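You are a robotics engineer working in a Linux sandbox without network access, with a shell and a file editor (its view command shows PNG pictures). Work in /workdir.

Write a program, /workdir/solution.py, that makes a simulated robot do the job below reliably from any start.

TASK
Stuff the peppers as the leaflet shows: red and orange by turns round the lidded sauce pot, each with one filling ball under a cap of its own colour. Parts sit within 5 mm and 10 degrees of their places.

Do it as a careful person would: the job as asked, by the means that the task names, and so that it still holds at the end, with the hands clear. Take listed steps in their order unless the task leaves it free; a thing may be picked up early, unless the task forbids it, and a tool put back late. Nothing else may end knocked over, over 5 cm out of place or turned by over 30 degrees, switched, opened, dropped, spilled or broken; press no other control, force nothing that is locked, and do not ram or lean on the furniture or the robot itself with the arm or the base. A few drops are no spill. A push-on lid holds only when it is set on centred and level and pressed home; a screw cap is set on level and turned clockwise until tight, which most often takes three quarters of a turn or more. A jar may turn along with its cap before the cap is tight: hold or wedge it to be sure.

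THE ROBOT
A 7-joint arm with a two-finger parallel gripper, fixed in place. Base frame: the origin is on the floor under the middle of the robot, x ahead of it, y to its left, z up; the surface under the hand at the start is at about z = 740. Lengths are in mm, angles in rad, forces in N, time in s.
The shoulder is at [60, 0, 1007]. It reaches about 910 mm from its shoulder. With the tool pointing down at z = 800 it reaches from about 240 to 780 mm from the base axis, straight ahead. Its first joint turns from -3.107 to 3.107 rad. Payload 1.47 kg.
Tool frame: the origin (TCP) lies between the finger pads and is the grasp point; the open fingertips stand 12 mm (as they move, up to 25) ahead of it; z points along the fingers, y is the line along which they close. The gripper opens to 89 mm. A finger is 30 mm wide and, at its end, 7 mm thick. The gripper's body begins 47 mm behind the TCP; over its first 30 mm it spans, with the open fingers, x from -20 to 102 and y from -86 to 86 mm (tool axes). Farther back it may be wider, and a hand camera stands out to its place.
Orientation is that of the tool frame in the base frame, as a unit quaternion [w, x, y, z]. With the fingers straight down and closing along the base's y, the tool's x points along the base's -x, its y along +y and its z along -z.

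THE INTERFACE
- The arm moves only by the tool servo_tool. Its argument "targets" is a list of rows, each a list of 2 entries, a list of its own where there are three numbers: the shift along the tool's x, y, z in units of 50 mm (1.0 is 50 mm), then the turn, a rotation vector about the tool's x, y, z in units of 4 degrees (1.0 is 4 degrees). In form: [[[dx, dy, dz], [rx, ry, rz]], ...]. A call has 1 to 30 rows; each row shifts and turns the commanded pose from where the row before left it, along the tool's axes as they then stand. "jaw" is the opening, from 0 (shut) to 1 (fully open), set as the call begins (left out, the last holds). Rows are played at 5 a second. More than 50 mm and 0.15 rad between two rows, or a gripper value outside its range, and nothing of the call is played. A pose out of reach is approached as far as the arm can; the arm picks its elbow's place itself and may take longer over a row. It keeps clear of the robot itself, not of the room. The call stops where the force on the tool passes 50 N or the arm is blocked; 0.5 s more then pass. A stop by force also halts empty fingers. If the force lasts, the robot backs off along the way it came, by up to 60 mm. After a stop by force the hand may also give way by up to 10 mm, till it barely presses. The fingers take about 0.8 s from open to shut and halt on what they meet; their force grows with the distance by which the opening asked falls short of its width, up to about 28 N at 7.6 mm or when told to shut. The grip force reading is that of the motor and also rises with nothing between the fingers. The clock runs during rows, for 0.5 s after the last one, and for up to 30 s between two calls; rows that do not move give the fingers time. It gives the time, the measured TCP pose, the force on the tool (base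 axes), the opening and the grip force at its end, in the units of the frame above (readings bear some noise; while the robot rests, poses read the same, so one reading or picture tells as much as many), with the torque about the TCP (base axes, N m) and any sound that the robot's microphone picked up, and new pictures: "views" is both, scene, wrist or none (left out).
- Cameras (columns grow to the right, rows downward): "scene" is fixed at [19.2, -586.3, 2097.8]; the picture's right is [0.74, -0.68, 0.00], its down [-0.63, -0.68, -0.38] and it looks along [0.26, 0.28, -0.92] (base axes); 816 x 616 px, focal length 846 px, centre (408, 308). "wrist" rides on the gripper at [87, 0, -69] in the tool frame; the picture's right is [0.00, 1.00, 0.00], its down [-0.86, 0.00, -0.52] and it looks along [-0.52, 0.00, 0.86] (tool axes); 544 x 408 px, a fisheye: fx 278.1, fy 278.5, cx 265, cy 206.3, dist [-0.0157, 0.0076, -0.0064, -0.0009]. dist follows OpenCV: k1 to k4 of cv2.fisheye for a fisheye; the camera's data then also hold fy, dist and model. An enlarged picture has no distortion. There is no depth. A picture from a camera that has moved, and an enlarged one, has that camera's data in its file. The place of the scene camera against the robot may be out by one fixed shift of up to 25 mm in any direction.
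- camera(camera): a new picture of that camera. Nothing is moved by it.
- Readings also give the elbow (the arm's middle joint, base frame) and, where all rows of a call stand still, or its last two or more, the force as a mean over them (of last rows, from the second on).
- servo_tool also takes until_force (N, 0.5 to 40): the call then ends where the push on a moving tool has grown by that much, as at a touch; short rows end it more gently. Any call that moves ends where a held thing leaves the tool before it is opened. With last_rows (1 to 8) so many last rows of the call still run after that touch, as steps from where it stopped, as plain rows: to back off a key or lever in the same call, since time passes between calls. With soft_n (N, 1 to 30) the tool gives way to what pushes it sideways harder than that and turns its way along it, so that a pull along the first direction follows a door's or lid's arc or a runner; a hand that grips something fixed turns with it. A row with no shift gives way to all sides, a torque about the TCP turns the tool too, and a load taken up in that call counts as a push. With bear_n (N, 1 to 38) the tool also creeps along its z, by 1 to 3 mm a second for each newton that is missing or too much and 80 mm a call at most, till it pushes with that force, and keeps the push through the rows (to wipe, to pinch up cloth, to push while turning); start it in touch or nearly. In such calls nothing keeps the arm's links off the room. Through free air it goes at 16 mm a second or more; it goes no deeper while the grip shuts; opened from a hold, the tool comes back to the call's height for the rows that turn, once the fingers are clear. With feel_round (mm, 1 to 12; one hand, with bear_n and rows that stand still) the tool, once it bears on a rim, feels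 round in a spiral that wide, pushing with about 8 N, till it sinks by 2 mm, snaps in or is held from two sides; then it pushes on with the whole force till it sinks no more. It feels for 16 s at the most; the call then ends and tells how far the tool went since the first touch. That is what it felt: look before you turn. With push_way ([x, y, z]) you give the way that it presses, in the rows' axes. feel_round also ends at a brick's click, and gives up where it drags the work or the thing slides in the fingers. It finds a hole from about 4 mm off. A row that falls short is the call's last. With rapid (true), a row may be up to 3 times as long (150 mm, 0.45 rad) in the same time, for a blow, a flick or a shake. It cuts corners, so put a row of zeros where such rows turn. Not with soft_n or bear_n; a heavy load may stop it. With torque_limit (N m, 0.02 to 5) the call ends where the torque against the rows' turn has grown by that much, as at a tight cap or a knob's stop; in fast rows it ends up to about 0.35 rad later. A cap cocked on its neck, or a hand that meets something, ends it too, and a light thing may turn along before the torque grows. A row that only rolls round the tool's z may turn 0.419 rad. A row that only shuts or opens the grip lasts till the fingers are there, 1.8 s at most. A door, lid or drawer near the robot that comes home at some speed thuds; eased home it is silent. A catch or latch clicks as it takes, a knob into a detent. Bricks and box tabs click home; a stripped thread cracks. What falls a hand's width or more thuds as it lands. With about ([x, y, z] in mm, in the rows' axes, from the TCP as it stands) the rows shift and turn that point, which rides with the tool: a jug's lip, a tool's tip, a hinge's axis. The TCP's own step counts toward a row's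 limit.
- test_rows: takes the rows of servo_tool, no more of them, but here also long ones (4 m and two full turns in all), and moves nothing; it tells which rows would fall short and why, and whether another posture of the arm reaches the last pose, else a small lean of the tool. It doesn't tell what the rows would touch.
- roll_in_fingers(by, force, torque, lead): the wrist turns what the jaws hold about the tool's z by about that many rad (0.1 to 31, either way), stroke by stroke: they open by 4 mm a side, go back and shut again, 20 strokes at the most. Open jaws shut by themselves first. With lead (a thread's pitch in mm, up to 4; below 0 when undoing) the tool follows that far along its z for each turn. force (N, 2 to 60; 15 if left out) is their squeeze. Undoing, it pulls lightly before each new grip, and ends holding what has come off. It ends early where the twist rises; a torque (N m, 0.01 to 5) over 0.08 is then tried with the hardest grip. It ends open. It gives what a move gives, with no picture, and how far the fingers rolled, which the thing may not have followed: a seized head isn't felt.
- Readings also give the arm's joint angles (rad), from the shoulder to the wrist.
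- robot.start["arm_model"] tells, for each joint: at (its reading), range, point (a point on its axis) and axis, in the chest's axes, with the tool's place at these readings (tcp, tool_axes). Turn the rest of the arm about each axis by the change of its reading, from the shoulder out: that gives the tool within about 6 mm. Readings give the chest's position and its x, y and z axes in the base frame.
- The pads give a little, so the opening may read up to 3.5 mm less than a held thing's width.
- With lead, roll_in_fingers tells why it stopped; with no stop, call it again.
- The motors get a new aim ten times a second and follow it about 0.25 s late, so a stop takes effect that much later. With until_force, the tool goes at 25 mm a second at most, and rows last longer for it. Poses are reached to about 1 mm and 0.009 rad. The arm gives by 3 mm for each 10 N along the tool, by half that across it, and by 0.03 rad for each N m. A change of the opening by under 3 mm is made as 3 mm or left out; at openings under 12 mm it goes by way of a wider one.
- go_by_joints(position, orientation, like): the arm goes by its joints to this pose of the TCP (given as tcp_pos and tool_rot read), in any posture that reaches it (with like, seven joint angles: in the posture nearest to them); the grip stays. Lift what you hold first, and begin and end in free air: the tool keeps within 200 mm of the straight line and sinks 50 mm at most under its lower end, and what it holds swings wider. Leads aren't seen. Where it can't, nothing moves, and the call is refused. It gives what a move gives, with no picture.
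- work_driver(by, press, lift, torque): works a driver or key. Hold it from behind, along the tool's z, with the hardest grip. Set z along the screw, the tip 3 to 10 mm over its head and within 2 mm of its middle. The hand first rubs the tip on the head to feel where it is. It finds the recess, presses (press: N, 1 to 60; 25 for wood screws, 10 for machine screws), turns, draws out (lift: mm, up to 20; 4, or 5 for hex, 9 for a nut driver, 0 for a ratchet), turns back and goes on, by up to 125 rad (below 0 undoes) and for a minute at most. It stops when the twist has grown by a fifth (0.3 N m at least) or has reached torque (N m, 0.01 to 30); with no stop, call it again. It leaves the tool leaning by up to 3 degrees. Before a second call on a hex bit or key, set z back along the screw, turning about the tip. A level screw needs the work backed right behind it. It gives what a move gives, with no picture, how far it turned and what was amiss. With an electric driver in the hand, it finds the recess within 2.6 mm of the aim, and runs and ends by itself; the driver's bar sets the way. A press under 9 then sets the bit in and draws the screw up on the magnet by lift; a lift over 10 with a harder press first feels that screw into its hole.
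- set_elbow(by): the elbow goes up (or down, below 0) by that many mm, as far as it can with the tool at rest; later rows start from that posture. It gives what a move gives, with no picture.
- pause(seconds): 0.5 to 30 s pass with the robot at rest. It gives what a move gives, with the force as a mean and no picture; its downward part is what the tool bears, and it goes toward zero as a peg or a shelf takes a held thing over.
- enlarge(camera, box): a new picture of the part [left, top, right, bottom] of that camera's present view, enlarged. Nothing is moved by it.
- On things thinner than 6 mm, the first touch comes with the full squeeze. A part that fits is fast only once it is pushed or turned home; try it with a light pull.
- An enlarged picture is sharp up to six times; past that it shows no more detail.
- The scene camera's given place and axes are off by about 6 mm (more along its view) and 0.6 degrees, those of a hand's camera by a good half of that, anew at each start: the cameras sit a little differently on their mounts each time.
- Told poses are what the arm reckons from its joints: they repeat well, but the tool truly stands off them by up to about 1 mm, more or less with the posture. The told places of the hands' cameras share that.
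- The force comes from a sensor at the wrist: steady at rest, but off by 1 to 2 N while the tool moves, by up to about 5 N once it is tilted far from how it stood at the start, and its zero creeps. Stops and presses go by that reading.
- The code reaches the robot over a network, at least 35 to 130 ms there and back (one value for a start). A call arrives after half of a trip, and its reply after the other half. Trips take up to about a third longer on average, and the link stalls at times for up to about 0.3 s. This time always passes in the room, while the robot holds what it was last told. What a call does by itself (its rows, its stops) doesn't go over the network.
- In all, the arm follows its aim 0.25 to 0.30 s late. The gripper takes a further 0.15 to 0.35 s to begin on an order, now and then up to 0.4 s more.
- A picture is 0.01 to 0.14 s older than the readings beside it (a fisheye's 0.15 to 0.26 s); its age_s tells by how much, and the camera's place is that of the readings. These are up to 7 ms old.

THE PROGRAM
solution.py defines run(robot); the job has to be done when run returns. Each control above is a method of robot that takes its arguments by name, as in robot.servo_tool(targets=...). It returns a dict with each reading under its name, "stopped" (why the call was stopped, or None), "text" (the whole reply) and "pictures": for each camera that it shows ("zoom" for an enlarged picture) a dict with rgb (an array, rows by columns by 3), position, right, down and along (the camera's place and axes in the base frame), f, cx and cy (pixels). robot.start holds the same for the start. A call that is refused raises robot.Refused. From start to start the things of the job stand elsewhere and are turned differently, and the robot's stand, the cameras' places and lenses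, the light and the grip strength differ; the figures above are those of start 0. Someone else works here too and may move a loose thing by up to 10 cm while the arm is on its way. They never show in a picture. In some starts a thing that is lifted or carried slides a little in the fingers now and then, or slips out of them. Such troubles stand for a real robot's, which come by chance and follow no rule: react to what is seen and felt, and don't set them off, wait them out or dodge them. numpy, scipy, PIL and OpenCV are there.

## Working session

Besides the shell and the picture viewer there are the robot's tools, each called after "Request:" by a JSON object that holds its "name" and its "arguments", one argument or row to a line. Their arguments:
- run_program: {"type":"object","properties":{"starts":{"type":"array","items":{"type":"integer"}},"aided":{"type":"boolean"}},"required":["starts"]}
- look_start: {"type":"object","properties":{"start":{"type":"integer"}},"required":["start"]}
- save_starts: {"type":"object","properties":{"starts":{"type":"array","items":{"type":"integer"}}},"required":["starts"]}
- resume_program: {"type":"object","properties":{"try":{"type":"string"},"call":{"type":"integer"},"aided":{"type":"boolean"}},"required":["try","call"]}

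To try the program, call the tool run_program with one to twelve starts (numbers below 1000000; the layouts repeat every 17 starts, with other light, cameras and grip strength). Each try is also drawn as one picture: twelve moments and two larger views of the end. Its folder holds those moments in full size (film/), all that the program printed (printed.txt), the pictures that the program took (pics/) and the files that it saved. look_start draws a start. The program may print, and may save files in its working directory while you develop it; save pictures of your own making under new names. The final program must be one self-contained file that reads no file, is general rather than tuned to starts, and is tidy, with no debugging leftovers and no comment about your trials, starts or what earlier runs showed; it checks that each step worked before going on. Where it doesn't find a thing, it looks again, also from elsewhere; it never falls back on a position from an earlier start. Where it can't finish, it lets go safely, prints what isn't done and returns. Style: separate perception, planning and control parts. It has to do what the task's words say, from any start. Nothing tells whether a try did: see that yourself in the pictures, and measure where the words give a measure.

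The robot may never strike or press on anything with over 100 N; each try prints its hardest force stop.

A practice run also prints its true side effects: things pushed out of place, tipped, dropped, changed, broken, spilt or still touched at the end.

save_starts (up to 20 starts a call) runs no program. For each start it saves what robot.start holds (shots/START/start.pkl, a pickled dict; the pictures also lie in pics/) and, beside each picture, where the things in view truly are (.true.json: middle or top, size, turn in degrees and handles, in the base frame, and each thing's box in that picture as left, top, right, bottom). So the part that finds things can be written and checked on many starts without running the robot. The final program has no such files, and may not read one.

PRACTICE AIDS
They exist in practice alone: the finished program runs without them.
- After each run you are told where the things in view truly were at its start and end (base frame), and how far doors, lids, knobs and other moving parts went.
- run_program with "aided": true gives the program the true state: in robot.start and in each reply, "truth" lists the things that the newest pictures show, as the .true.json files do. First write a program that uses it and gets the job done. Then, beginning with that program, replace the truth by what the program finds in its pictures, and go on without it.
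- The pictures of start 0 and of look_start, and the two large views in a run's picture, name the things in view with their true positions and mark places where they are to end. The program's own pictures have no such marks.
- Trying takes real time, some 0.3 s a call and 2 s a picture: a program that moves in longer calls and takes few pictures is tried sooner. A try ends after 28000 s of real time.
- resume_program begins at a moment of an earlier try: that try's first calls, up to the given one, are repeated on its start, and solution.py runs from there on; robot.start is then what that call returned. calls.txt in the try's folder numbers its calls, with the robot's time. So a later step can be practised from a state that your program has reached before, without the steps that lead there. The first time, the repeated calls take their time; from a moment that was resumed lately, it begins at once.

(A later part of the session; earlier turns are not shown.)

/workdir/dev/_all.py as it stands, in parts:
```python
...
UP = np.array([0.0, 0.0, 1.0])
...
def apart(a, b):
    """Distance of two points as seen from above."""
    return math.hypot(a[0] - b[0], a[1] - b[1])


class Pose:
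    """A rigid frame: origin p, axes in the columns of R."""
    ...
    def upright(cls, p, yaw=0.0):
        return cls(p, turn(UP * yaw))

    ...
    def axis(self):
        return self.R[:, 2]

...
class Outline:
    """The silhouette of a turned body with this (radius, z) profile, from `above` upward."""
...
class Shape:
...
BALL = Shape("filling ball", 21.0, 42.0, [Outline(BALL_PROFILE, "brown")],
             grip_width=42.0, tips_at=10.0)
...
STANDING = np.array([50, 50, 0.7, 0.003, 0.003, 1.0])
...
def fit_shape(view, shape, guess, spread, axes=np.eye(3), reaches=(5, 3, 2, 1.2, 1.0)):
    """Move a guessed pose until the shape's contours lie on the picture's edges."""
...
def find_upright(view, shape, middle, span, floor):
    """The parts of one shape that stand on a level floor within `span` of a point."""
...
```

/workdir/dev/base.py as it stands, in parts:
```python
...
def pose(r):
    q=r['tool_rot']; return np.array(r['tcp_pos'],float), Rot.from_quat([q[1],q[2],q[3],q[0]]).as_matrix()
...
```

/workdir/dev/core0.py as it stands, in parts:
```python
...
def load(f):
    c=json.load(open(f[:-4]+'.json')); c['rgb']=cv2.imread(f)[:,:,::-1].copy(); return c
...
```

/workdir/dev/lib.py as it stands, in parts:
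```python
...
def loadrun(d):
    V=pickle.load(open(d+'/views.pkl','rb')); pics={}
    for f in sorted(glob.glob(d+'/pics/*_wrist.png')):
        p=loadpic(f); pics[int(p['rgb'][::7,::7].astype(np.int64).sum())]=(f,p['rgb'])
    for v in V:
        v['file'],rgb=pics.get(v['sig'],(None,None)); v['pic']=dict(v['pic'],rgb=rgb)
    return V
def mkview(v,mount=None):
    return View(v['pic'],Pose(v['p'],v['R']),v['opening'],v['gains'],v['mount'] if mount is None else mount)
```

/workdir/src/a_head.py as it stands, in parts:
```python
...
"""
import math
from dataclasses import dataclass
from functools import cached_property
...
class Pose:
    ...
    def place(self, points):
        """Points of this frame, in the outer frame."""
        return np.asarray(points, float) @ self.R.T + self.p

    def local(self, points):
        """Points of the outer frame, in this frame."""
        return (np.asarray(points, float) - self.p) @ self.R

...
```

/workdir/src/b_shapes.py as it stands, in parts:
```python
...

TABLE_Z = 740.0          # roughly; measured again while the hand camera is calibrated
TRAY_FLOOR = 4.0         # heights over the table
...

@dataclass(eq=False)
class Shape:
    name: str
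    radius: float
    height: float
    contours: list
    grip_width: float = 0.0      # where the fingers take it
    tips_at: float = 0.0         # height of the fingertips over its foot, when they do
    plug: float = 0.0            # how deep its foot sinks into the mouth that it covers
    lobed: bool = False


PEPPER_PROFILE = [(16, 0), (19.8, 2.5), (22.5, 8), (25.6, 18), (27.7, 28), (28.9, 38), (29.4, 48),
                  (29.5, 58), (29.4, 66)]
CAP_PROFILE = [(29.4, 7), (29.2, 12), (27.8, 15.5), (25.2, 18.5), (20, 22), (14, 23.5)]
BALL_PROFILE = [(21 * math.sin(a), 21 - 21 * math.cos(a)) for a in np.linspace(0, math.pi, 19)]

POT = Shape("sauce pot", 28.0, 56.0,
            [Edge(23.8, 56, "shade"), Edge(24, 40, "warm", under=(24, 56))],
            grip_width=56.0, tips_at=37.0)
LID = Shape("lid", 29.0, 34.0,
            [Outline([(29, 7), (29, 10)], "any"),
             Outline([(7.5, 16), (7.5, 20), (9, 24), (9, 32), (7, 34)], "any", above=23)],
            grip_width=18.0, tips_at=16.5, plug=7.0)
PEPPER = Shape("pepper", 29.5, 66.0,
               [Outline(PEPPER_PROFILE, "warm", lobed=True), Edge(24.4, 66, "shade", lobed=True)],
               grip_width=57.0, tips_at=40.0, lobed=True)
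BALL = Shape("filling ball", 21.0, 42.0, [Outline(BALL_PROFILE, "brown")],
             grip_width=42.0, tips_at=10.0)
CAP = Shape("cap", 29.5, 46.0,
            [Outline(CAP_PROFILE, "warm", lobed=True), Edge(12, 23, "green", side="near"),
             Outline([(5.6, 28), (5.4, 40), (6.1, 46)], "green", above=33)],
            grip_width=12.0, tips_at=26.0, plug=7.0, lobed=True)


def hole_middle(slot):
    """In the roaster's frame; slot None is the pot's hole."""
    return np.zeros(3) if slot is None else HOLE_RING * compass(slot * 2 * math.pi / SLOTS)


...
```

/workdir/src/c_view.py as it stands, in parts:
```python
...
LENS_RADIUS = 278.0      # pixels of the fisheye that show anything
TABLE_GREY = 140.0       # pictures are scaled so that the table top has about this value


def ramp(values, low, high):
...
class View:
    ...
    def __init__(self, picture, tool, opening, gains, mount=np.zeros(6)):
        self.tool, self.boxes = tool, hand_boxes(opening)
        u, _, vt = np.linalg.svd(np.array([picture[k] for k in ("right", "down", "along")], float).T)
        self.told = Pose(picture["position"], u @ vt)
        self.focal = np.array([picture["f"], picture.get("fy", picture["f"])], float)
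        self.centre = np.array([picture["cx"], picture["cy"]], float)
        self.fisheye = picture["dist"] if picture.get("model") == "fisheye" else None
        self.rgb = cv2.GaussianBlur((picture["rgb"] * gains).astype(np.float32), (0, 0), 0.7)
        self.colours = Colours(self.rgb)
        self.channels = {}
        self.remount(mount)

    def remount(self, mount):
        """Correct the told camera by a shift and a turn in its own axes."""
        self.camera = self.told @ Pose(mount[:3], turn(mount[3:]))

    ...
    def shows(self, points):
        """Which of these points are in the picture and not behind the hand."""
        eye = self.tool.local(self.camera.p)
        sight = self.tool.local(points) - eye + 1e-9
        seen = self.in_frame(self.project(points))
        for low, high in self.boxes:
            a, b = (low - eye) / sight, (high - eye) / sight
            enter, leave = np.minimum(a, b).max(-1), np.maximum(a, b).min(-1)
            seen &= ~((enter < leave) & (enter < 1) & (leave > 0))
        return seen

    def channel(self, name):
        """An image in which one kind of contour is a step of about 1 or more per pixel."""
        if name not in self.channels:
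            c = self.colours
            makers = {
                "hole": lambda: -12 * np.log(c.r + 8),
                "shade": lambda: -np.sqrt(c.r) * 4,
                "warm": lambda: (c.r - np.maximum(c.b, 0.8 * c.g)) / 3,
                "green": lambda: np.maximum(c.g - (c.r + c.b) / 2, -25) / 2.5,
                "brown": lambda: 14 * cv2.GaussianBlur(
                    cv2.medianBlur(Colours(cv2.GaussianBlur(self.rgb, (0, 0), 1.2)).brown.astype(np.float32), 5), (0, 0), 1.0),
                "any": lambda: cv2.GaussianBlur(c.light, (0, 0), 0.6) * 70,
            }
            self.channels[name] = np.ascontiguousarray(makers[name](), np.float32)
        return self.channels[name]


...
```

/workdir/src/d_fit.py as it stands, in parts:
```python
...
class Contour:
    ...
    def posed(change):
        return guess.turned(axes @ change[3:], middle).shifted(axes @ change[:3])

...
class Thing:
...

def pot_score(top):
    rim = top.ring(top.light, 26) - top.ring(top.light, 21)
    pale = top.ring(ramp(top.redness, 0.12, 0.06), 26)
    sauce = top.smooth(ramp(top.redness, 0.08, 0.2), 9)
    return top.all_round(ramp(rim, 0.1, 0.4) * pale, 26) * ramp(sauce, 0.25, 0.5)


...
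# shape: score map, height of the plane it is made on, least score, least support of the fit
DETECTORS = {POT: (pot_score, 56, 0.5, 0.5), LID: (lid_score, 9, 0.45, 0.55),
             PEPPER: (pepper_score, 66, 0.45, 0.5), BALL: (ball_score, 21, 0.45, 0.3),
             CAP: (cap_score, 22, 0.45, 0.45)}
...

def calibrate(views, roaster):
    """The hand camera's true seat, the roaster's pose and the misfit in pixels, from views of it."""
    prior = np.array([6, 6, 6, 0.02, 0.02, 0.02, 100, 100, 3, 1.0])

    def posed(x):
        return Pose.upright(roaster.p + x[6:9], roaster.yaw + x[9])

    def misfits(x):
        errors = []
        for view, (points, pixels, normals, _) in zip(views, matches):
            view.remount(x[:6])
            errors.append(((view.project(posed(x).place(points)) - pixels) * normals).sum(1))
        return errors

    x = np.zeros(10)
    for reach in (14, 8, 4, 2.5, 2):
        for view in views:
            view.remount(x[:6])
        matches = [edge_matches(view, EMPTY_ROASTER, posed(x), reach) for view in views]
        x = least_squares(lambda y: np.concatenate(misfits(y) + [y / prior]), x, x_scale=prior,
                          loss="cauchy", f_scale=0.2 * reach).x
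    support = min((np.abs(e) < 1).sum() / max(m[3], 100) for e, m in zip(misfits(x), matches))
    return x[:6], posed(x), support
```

View /workdir/pics/a.png

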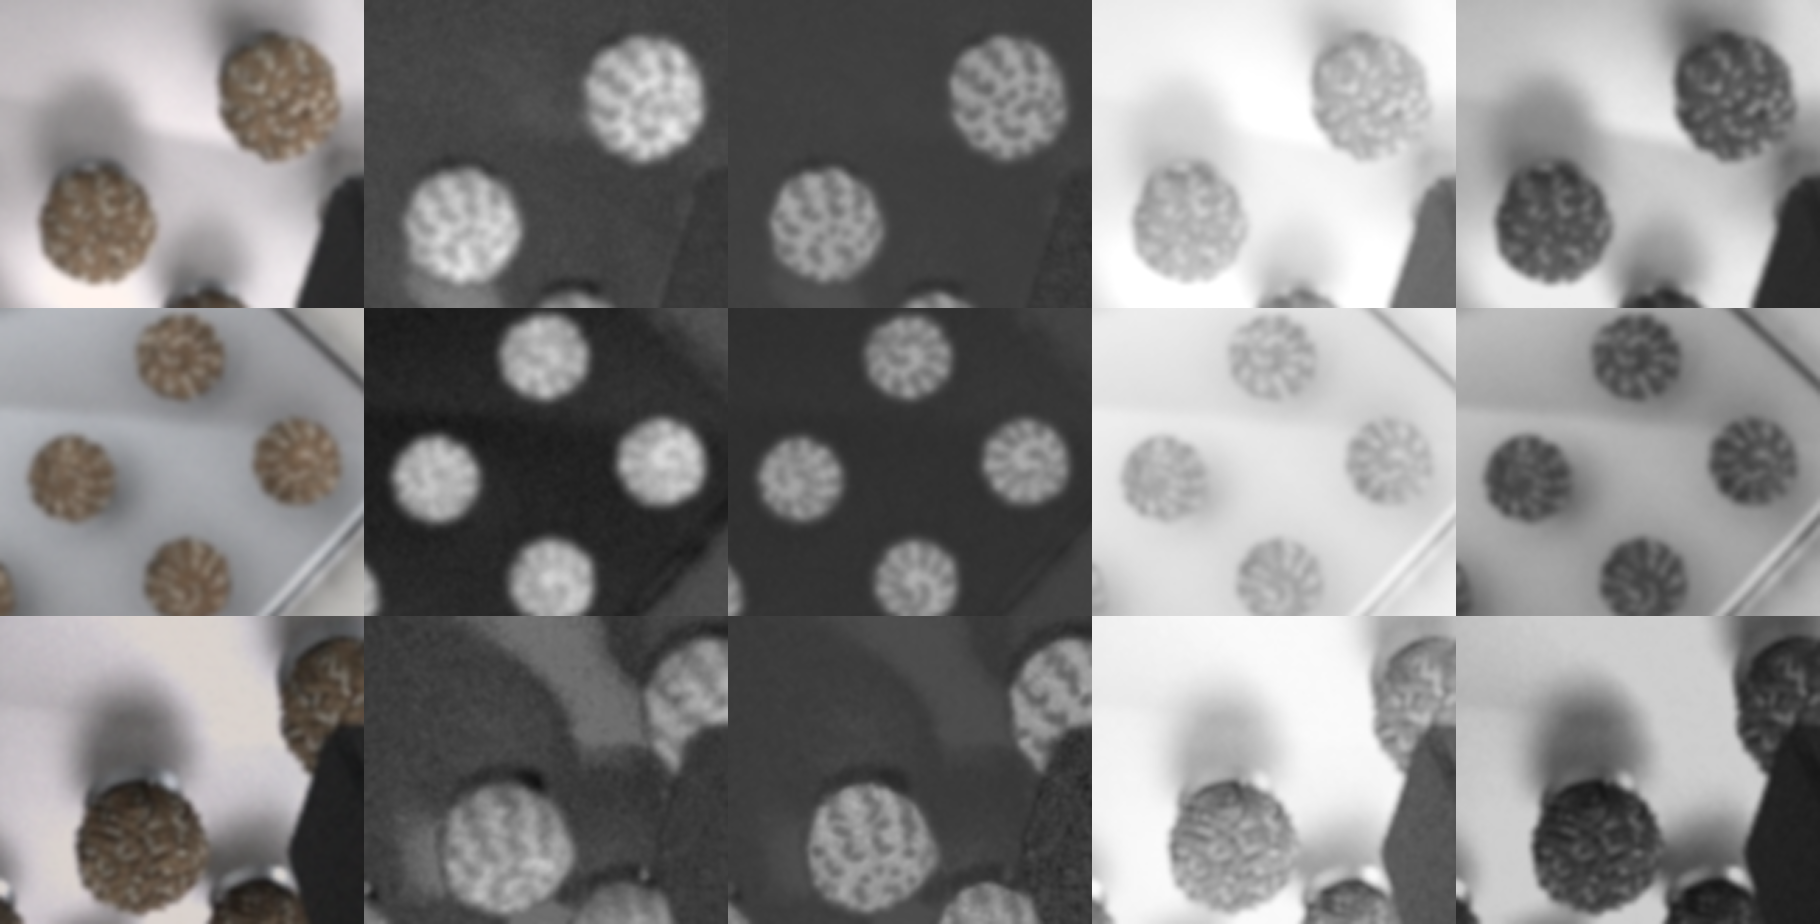

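```bash
cd /workdir; python - <<'E'
import re
s=open('src/c_view.py').read()
a=s.index('                "brown": lambda: 14'); b=s.index('                "any"')
s=s[:a]+'''                "brown": lambda: 70 * cv2.morphologyEx(c.warmth * (1 - c.vivid), cv2.MORPH_CLOSE, SEED_KERNEL),
'''+s[b:]
s=s.replace('''TABLE_GREY = 140.0       # pictures are scaled so that the table top has about this value
''','''TABLE_GREY = 140.0       # pictures are scaled so that the table top has about this value
SEED_KERNEL = cv2.getStructuringElement(cv2.MORPH_ELLIPSE, (5, 5))      # covers a ball's pale grains
''')
open('src/c_view.py','w').write(s)
E
cat > /tmp/t4.py <<'E'
exec(open('/workdir/dev/lib.py').read())
for st in (1,9,14):
    V=loadrun(f'runs/008_start{st}')
    T=[np.array(x['centre']) for x in json.load(open(f'shots/{st}/pics/000_scene.true.json'))['things'] if 'ball' in x['name']]
    for k in (7,8,9):
        v=mkview(V[k],V[-1]['mount']); c=v.camera.p+v.camera.axis*(744-v.camera.p[2])/v.camera.axis[2]
        B=find_upright(v,BALL,c,300,744); out=[]
        for r in (21,21.5,22,22.5,23):
            S=Shape('b',21,42,[Outline([(r*math.sin(a),21-r*math.cos(a)) for a in np.linspace(0,math.pi,19)],'brown')])
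            F=[fit_shape(v,S,b.pose,STANDING) for b in B]
            out.append(round(np.median([f.support for f in F]),2) if F else None)
        print(st,k,len(B),out,[ (b.pose.p-min(T,key=lambda t:apart(t,b.pose.p)))[:2].round().tolist() for b in B] if T else '')
E
python /tmp/t4.py
```

```text
1 7 7 [np.float64(0.62), np.float64(0.49), np.float64(0.43), np.float64(0.38), np.float64(0.36)] [[-0.0, -1.0], [-1.0, -1.0], [46.0, 57.0], [1.0, -2.0], [0.0, 1.0], [-0.0, 0.0], [98.0, 96.0]]
1 8 5 [np.float64(0.64), np.float64(0.51), np.float64(0.44), np.float64(0.4), np.float64(0.35)] [[48.0, 57.0], [0.0, 0.0], [-1.0, 1.0], [-3.0, 0.0], [-1.0, -0.0]]
1 9 7 [np.float64(0.56), np.float64(0.51), np.float64(0.47), np.float64(0.51), np.float64(0.44)] [[47.0, 58.0], [-1.0, 1.0], [-5.0, 0.0], [-2.0, 3.0], [-5.0, -1.0], [-3.0, -1.0], [-33.0, 0.0]]
9 7 8 [np.float64(0.59), np.float64(0.45), np.float64(0.39), np.float64(0.38), np.float64(0.35)] [[-1.0, 0.0], [-1.0, -1.0], [-3.0, -2.0], [-0.0, -2.0], [-3.0, -1.0], [73.0, 10.0], [251.0, 361.0], [130.0, -10.0]]
9 8 6 [np.float64(0.58), np.float64(0.47), np.float64(0.41), np.float64(0.36), np.float64(0.33)] [[75.0, 10.0], [-1.0, -2.0], [0.0, 1.0], [-0.0, 2.0], [-1.0, 1.0], [249.0, 178.0]]
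9 9 6 [np.float64(0.61), np.float64(0.54), np.float64(0.47), np.float64(0.44), np.float64(0.42)] [[74.0, 11.0], [-1.0, -1.0], [-1.0, -1.0], [-2.0, -1.0], [-1.0, -1.0], [-1.0, -2.0]]
14 7 6 [np.float64(0.82), np.float64(0.53), np.float64(0.46), np.float64(0.42), np.float64(0.4)] [[-2.0, -1.0], [-2.0, -1.0], [45.0, 59.0], [-2.0, 0.0], [-2.0, -0.0], [-2.0, -0.0]]
14 8 5 [np.float64(0.82), np.float64(0.67), np.float64(0.53), np.float64(0.4), np.float64(0.35)] [[43.0, 59.0], [-4.0, -0.0], [-4.0, 0.0], [-5.0, -1.0], [-6.0, 0.0]]
14 9 0 [None, None, None, None, None] []
```

```bash
cd /workdir; cat > /tmp/t5.py <<'E'
exec(open('/workdir/dev/lib.py').read())
import inspect
src=open('/workdir/src/d_fit.py').read()
M={}
for st in (1,9,14):
    V=loadrun(f'runs/008_start{st}')
    TT=json.load(open(f'shots/{st}/pics/000_scene.true.json'))['things']
    r=[x for x in TT if 'roaster' in x['name']][0]
    ro=Pose.upright([*r['centre'][:2],740],np.radians(r['yaw']))
    views=[mkview(v) for v in V[1:6]]
    for sz in (3,0.01):
        exec(src[src.index('def calibrate'):].replace('100, 100, 3,',f'100, 100, {sz},').replace('    return x[:6], posed(x), support','    return x[:6], posed(x), support, [round(float(np.median(e)),2) for e in misfits(x)], np.median(np.abs(np.concatenate(misfits(x))))'))
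        m,p,s,med,mad=calibrate(views,ro); print(st,sz,m[:3],np.degrees(m[3:]),p.p-ro.p,round(s,2),med,round(mad,3))
    M[st]=m
pickle.dump(M,open('/tmp/M.pkl','wb'))
E
python /tmp/t5.py
cat > /tmp/t4.py <<'E'
exec(open('/workdir/dev/lib.py').read())
M=pickle.load(open('/tmp/M.pkl','rb'))
cl=lambda a:cv2.morphologyEx(a.astype(np.float32),cv2.MORPH_CLOSE,SEED_KERNEL)
chs={'w':lambda c:70*cl(c.warmth*(1-c.vivid)),'rb':lambda c:cl((c.r-c.b)*(1-c.vivid))/2.5,'mid':lambda c:5*cl((c.r-c.b)/np.sqrt(c.r+c.b+20)*(1-c.vivid)),'rbn':lambda c:(c.r-c.b)*(1-c.vivid)/2.5}
for name,ch in chs.items():
  for r in (20,20.5,21,21.5):
    S=Shape('b',21,42,[Outline([(r*math.sin(a),21-r*math.cos(a)) for a in np.linspace(0,math.pi,19)],'brown')]); out=[]; err=[]
    for st in (1,9,14):
        V=loadrun(f'runs/008_start{st}')
        T=[np.array(x['centre'])-UP*21 for x in json.load(open(f'shots/{st}/pics/000_scene.true.json'))['things'] if 'ball' in x['name']]
        for k in (7,8,9):
            v=mkview(V[k],M[st]); v.channels['brown']=ch(v.colours).astype(np.float32)
            F=[(fit_shape(v,S,Pose(t+[2,1,0]),STANDING),t) for t in T]; F=[(f,t) for f,t in F if f.shown>50]
            if F: out.append(round(float(np.median([f.support for f,t in F])),2)); err+=[apart(f.pose.p,t) for f,t in F]
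    print(name,r,out,round(np.median(err),2))
E
python /tmp/t4.py
```

```text
1 3 [ 1.67 -0.95  2.95] [-0.72  0.49  0.02] [ 0.63  0.33 -0.86] 0.76 [0.46, 0.38, 0.16, 0.54, 0.34] 0.479
1 0.01 [1.69 0.04 2.25] [-0.59  0.48  0.01] [ 0.61  0.33 -0.  ] 0.76 [0.47, 0.38, 0.16, 0.53, 0.33] 0.483
9 3 [-2.32  0.11 -2.91] [-0.35 -0.05  0.32] [-1.12 -1.48 -1.87] 0.85 [0.31, 0.31, 0.16, 0.36, 0.14] 0.334
9 0.01 [-2.31  2.16 -4.3 ] [-0.07 -0.06  0.33] [-1.11 -1.45 -0.  ] 0.9 [0.33, 0.32, 0.19, 0.38, 0.17] 0.357
14 3 [-1.33  2.16 -0.35] [-0.26  0.15  0.23] [-0.31 -0.42  2.64] 0.95 [0.22, 0.07, 0.21, 0.23, 0.07] 0.301
14 0.01 [-1.48 -0.73  1.7 ] [-0.64  0.22  0.09] [-0.3  -0.45  0.  ] 0.91 [0.23, 0.03, 0.14, 0.2, 0.04] 0.32
w 20 [0.97, 0.93, 0.9, 0.99, 0.93, 0.91, 0.97, 0.9] 1.58
w 20.5 [0.92, 0.76, 0.75, 0.93, 0.85, 0.64, 0.93, 0.97] 1.71
w 21 [0.69, 0.65, 0.56, 0.64, 0.62, 0.49, 0.72, 0.74] 1.97
w 21.5 [0.43, 0.5, 0.52, 0.46, 0.42, 0.43, 0.53, 0.59] 2.24
rb 20 [0.99, 0.88, 0.73, 0.99, 0.92, 0.81, 0.94, 0.74] 1.75
rb 20.5 [1.0, 0.9, 0.76, 0.99, 0.93, 0.81, 1.0, 0.94] 1.76
rb 21 [0.97, 0.78, 0.69, 0.92, 0.83, 0.67, 1.0, 0.96] 1.83
rb 21.5 [0.81, 0.61, 0.55, 0.69, 0.71, 0.56, 0.88, 0.81] 1.88
mid 20 [1.0, 0.94, 0.83, 1.0, 0.96, 0.87, 1.0, 0.88] 1.67
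mid 20.5 [0.99, 0.87, 0.75, 0.97, 0.92, 0.72, 0.99, 0.97] 1.81
mid 21 [0.85, 0.65, 0.67, 0.79, 0.68, 0.56, 0.92, 0.9] 1.92
mid 21.5 [0.56, 0.54, 0.53, 0.5, 0.46, 0.47, 0.56, 0.58] 1.94
rbn 20 [0.99, 0.92, 0.7, 1.0, 0.9, 0.81, 0.99, 0.75] 1.69
rbn 20.5 [1.0, 0.94, 0.79, 1.0, 0.97, 0.76, 1.0, 0.96] 1.76
rbn 21 [1.0, 0.8, 0.72, 0.99, 0.86, 0.71, 1.0, 0.97] 1.89
rbn 21.5 [0.81, 0.62, 0.53, 0.76, 0.69, 0.51, 0.9, 0.85] 1.96
```

```bash
cd /workdir; python - <<'E'
import re
def sub(f,a,b):
    s=open(f).read(); assert s.count(a)==1,(f,a,s.count(a)); open(f,'w').write(s.replace(a,b))
f='src/c_view.py'
sub(f,'''SEED_KERNEL = cv2.getStructuringElement(cv2.MORPH_ELLIPSE, (5, 5))      # covers a ball's pale grains
''','')
sub(f,'70 * cv2.morphologyEx(c.warmth * (1 - c.vivid), cv2.MORPH_CLOSE, SEED_KERNEL),','(c.r - c.b) * (1 - c.vivid) / 2.5,')
sub(f,'''        self.channels = {}
        self.remount(mount)
''','''        self.channels, self.screens = {}, []
        self.remount(mount)

    def behind(self, things):
        """The same view, knowing that these things hide what is behind them."""
        view = copy.copy(self)
        view.screens = self.screens + list(things)
        return view
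''')
sub(f,'''            seen &= ~((enter < leave) & (enter < 1) & (leave > 0))
''','''            seen &= ~((enter < leave) & (enter < 1) & (leave > 0))
        for thing in self.screens:
            seen &= ~thing.hides(self.camera.p, points)
''')
sub(f,'in the picture and not behind the hand','in the picture and not hidden')
sub('src/a_head.py','import math\n','import copy\nimport math\n')
f='src/b_shapes.py'
sub(f,'BALL_PROFILE = [(21 * math.sin(a), 21 - 21 * math.cos(a))','BALL_PROFILE = [(20.4 * math.sin(a), 21 - 20.4 * math.cos(a))')
sub(f,'''    contours: list
''','''    contours: list
    solids: tuple = ()           # cylinders (radius, from z, to z) that enclose it
''')
sub(f,'''under=(24, 56))],
''','''under=(24, 56))],
            solids=((28, 0, 56),), ''')
sub(f,'            grip_width=56.0','grip_width=56.0')
sub(f,'            grip_width=18.0','            solids=((24, 0, 7), (29, 7, 14), (9, 14, 34)), grip_width=18.0')
sub(f,'               grip_width=57.0','               solids=((25.5, 0, 18), (29.5, 18, 66)), grip_width=57.0')
sub(f,'             grip_width=42.0, tips_at=10.0','             solids=((15, 0, 42), (21, 7, 35)), grip_width=42.0, tips_at=13.0')
sub(f,'            grip_width=12.0','            solids=((23, 0, 24), (29.5, 7, 18), (7, 24, 46)), grip_width=12.0')
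sub(f,'''def hole_middle(slot):''','''@dataclass(eq=False)
class Thing:
    shape: Shape
    colour: str
    pose: Pose

    @property
    def kind(self):
        return self.shape, self.colour

    @property
    def middle(self):
        return self.pose.place(UP * self.shape.height / 2)

    def distance(self, points):
        x, y, z = self.pose.local(points).T
        return np.min([np.maximum.reduce([np.hypot(x, y) - radius, low - z, z - high])
                       for radius, low, high in self.shape.solids], 0)

    def hides(self, eye, points):
        eye = self.pose.local(eye)
        sight = self.pose.local(points) - eye + 1e-9
        nearest = -(sight[..., :2] @ eye[:2]) / (sight[..., :2] ** 2).sum(-1)
        hidden = False
        for radius, low, high in self.shape.solids:
            a, b = (np.clip((z - eye[2]) / sight[..., 2], 0, 1) for z in (low, high))
            share = np.clip(nearest, np.minimum(a, b), np.maximum(a, b))
            passing = np.linalg.norm(eye[:2] + sight[..., :2] * share[..., None], axis=-1)
            hidden = hidden | ((a != b) & (passing < radius + 1))
        return hidden


def hole_middle(slot):''')
sub(f,'TABLE_Z = 740.0          # roughly; measured again while the hand camera is calibrated','TABLE_Z = 740.0')
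f='src/d_fit.py'
s=open(f).read()
a=s.index('@dataclass(eq=False)\nclass Thing'); b=s.index('def pot_score')
s=s[:a]+s[b:]
s=s.replace('''POT: (pot_score, 56, 0.5, 0.5), LID: (lid_score, 9, 0.45, 0.55),''','''POT: (pot_score, 56, 0.5, 0.6), LID: (lid_score, 9, 0.65, 0.55),''').replace('BALL: (ball_score, 21, 0.45, 0.3)','BALL: (ball_score, 21, 0.65, 0.55)')
s=s.replace('''    prior = np.array([6, 6, 6, 0.02, 0.02, 0.02, 100, 100, 3, 1.0])

    def posed(x):
        return Pose.upright(roaster.p + x[6:9], roaster.yaw + x[9])
''','''    # the seat's shift and turn, the roaster's shift and turn, the edges' blur in pixels
    prior = np.array([6, 6, 6, 0.02, 0.02, 0.02, 100, 100, 0.05, 1.0, 1.0])

    def posed(x):
        return Pose.upright(roaster.p + x[6:9], roaster.yaw + x[9])
''').replace('- pixels) * normals).sum(1))\n        return errors','- pixels) * normals).sum(1) - x[10])\n        return errors').replace('x = np.zeros(10)','x = np.zeros(11)')
s=s.replace("the roaster's pose and the misfit in pixels, from views of it","the roaster's pose and the fit's support, from views of it")
open(f,'w').write(s)
E
sed -n '/^POT = /,/^class Thing/p' src/b_shapes.py
sed -i 's/for sz in (3,0.01)/for sz in (3,0.05)/; s/100, 100, 3,/100, 100, 0.05,/; s/np.median(np.abs(np.concatenate(misfits(x))))/x[10]/' /tmp/t5.py; python /tmp/t5.py
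```

```text
POT = Shape("sauce pot", 28.0, 56.0,
            [Edge(23.8, 56, "shade"), Edge(24, 40, "warm", under=(24, 56))],
            solids=((28, 0, 56),), grip_width=56.0, tips_at=37.0)
LID = Shape("lid", 29.0, 34.0,
            [Outline([(29, 7), (29, 10)], "any"),
             Outline([(7.5, 16), (7.5, 20), (9, 24), (9, 32), (7, 34)], "any", above=23)],
            solids=((24, 0, 7), (29, 7, 14), (9, 14, 34)), grip_width=18.0, tips_at=16.5, plug=7.0)
PEPPER = Shape("pepper", 29.5, 66.0,
               [Outline(PEPPER_PROFILE, "warm", lobed=True), Edge(24.4, 66, "shade", lobed=True)],
               solids=((25.5, 0, 18), (29.5, 18, 66)), grip_width=57.0, tips_at=40.0, lobed=True)
BALL = Shape("filling ball", 21.0, 42.0, [Outline(BALL_PROFILE, "brown")],
             solids=((15, 0, 42), (21, 7, 35)), grip_width=42.0, tips_at=13.0)
CAP = Shape("cap", 29.5, 46.0,
            [Outline(CAP_PROFILE, "warm", lobed=True), Edge(12, 23, "green", side="near"),
             Outline([(5.6, 28), (5.4, 40), (6.1, 46)], "green", above=33)],
            solids=((23, 0, 24), (29.5, 7, 18), (7, 24, 46)), grip_width=12.0, tips_at=26.0, plug=7.0, lobed=True)


@dataclass(eq=False)
class Thing:
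1 3 [1.72 0.26 3.56] [-0.48  0.52 -0.06] [0.67 0.28 0.01] 0.82 [0.07, -0.04, -0.09, 0.04, -0.06] 0.547
1 0.05 [1.72 0.22 3.58] [-0.49  0.53 -0.09] [0.67 0.28 0.  ] 0.83 [0.06, -0.04, -0.11, 0.05, -0.06] 0.551
9 3 [-2.17  1.19 -2.94] [-0.16 -0.07  0.28] [-1.16 -1.46 -0.95] 0.96 [0.05, -0.01, -0.02, 0.07, -0.1] 0.358
9 0.05 [-2.14  2.28 -3.65] [-0.01 -0.09  0.31] [-1.17 -1.44 -0.02] 0.95 [0.06, -0.02, -0.02, 0.07, -0.11] 0.365
14 3 [-1.4   2.3  -0.19] [-0.23  0.18  0.17] [-0.35 -0.42  2.8 ] 0.96 [0.09, -0.1, 0.03, 0.07, -0.09] 0.192
14 0.05 [-1.4   2.25 -0.17] [-0.24  0.18  0.15] [-0.36 -0.42  2.79] 0.96 [0.09, -0.1, 0.02, 0.07, -0.09] 0.193
```

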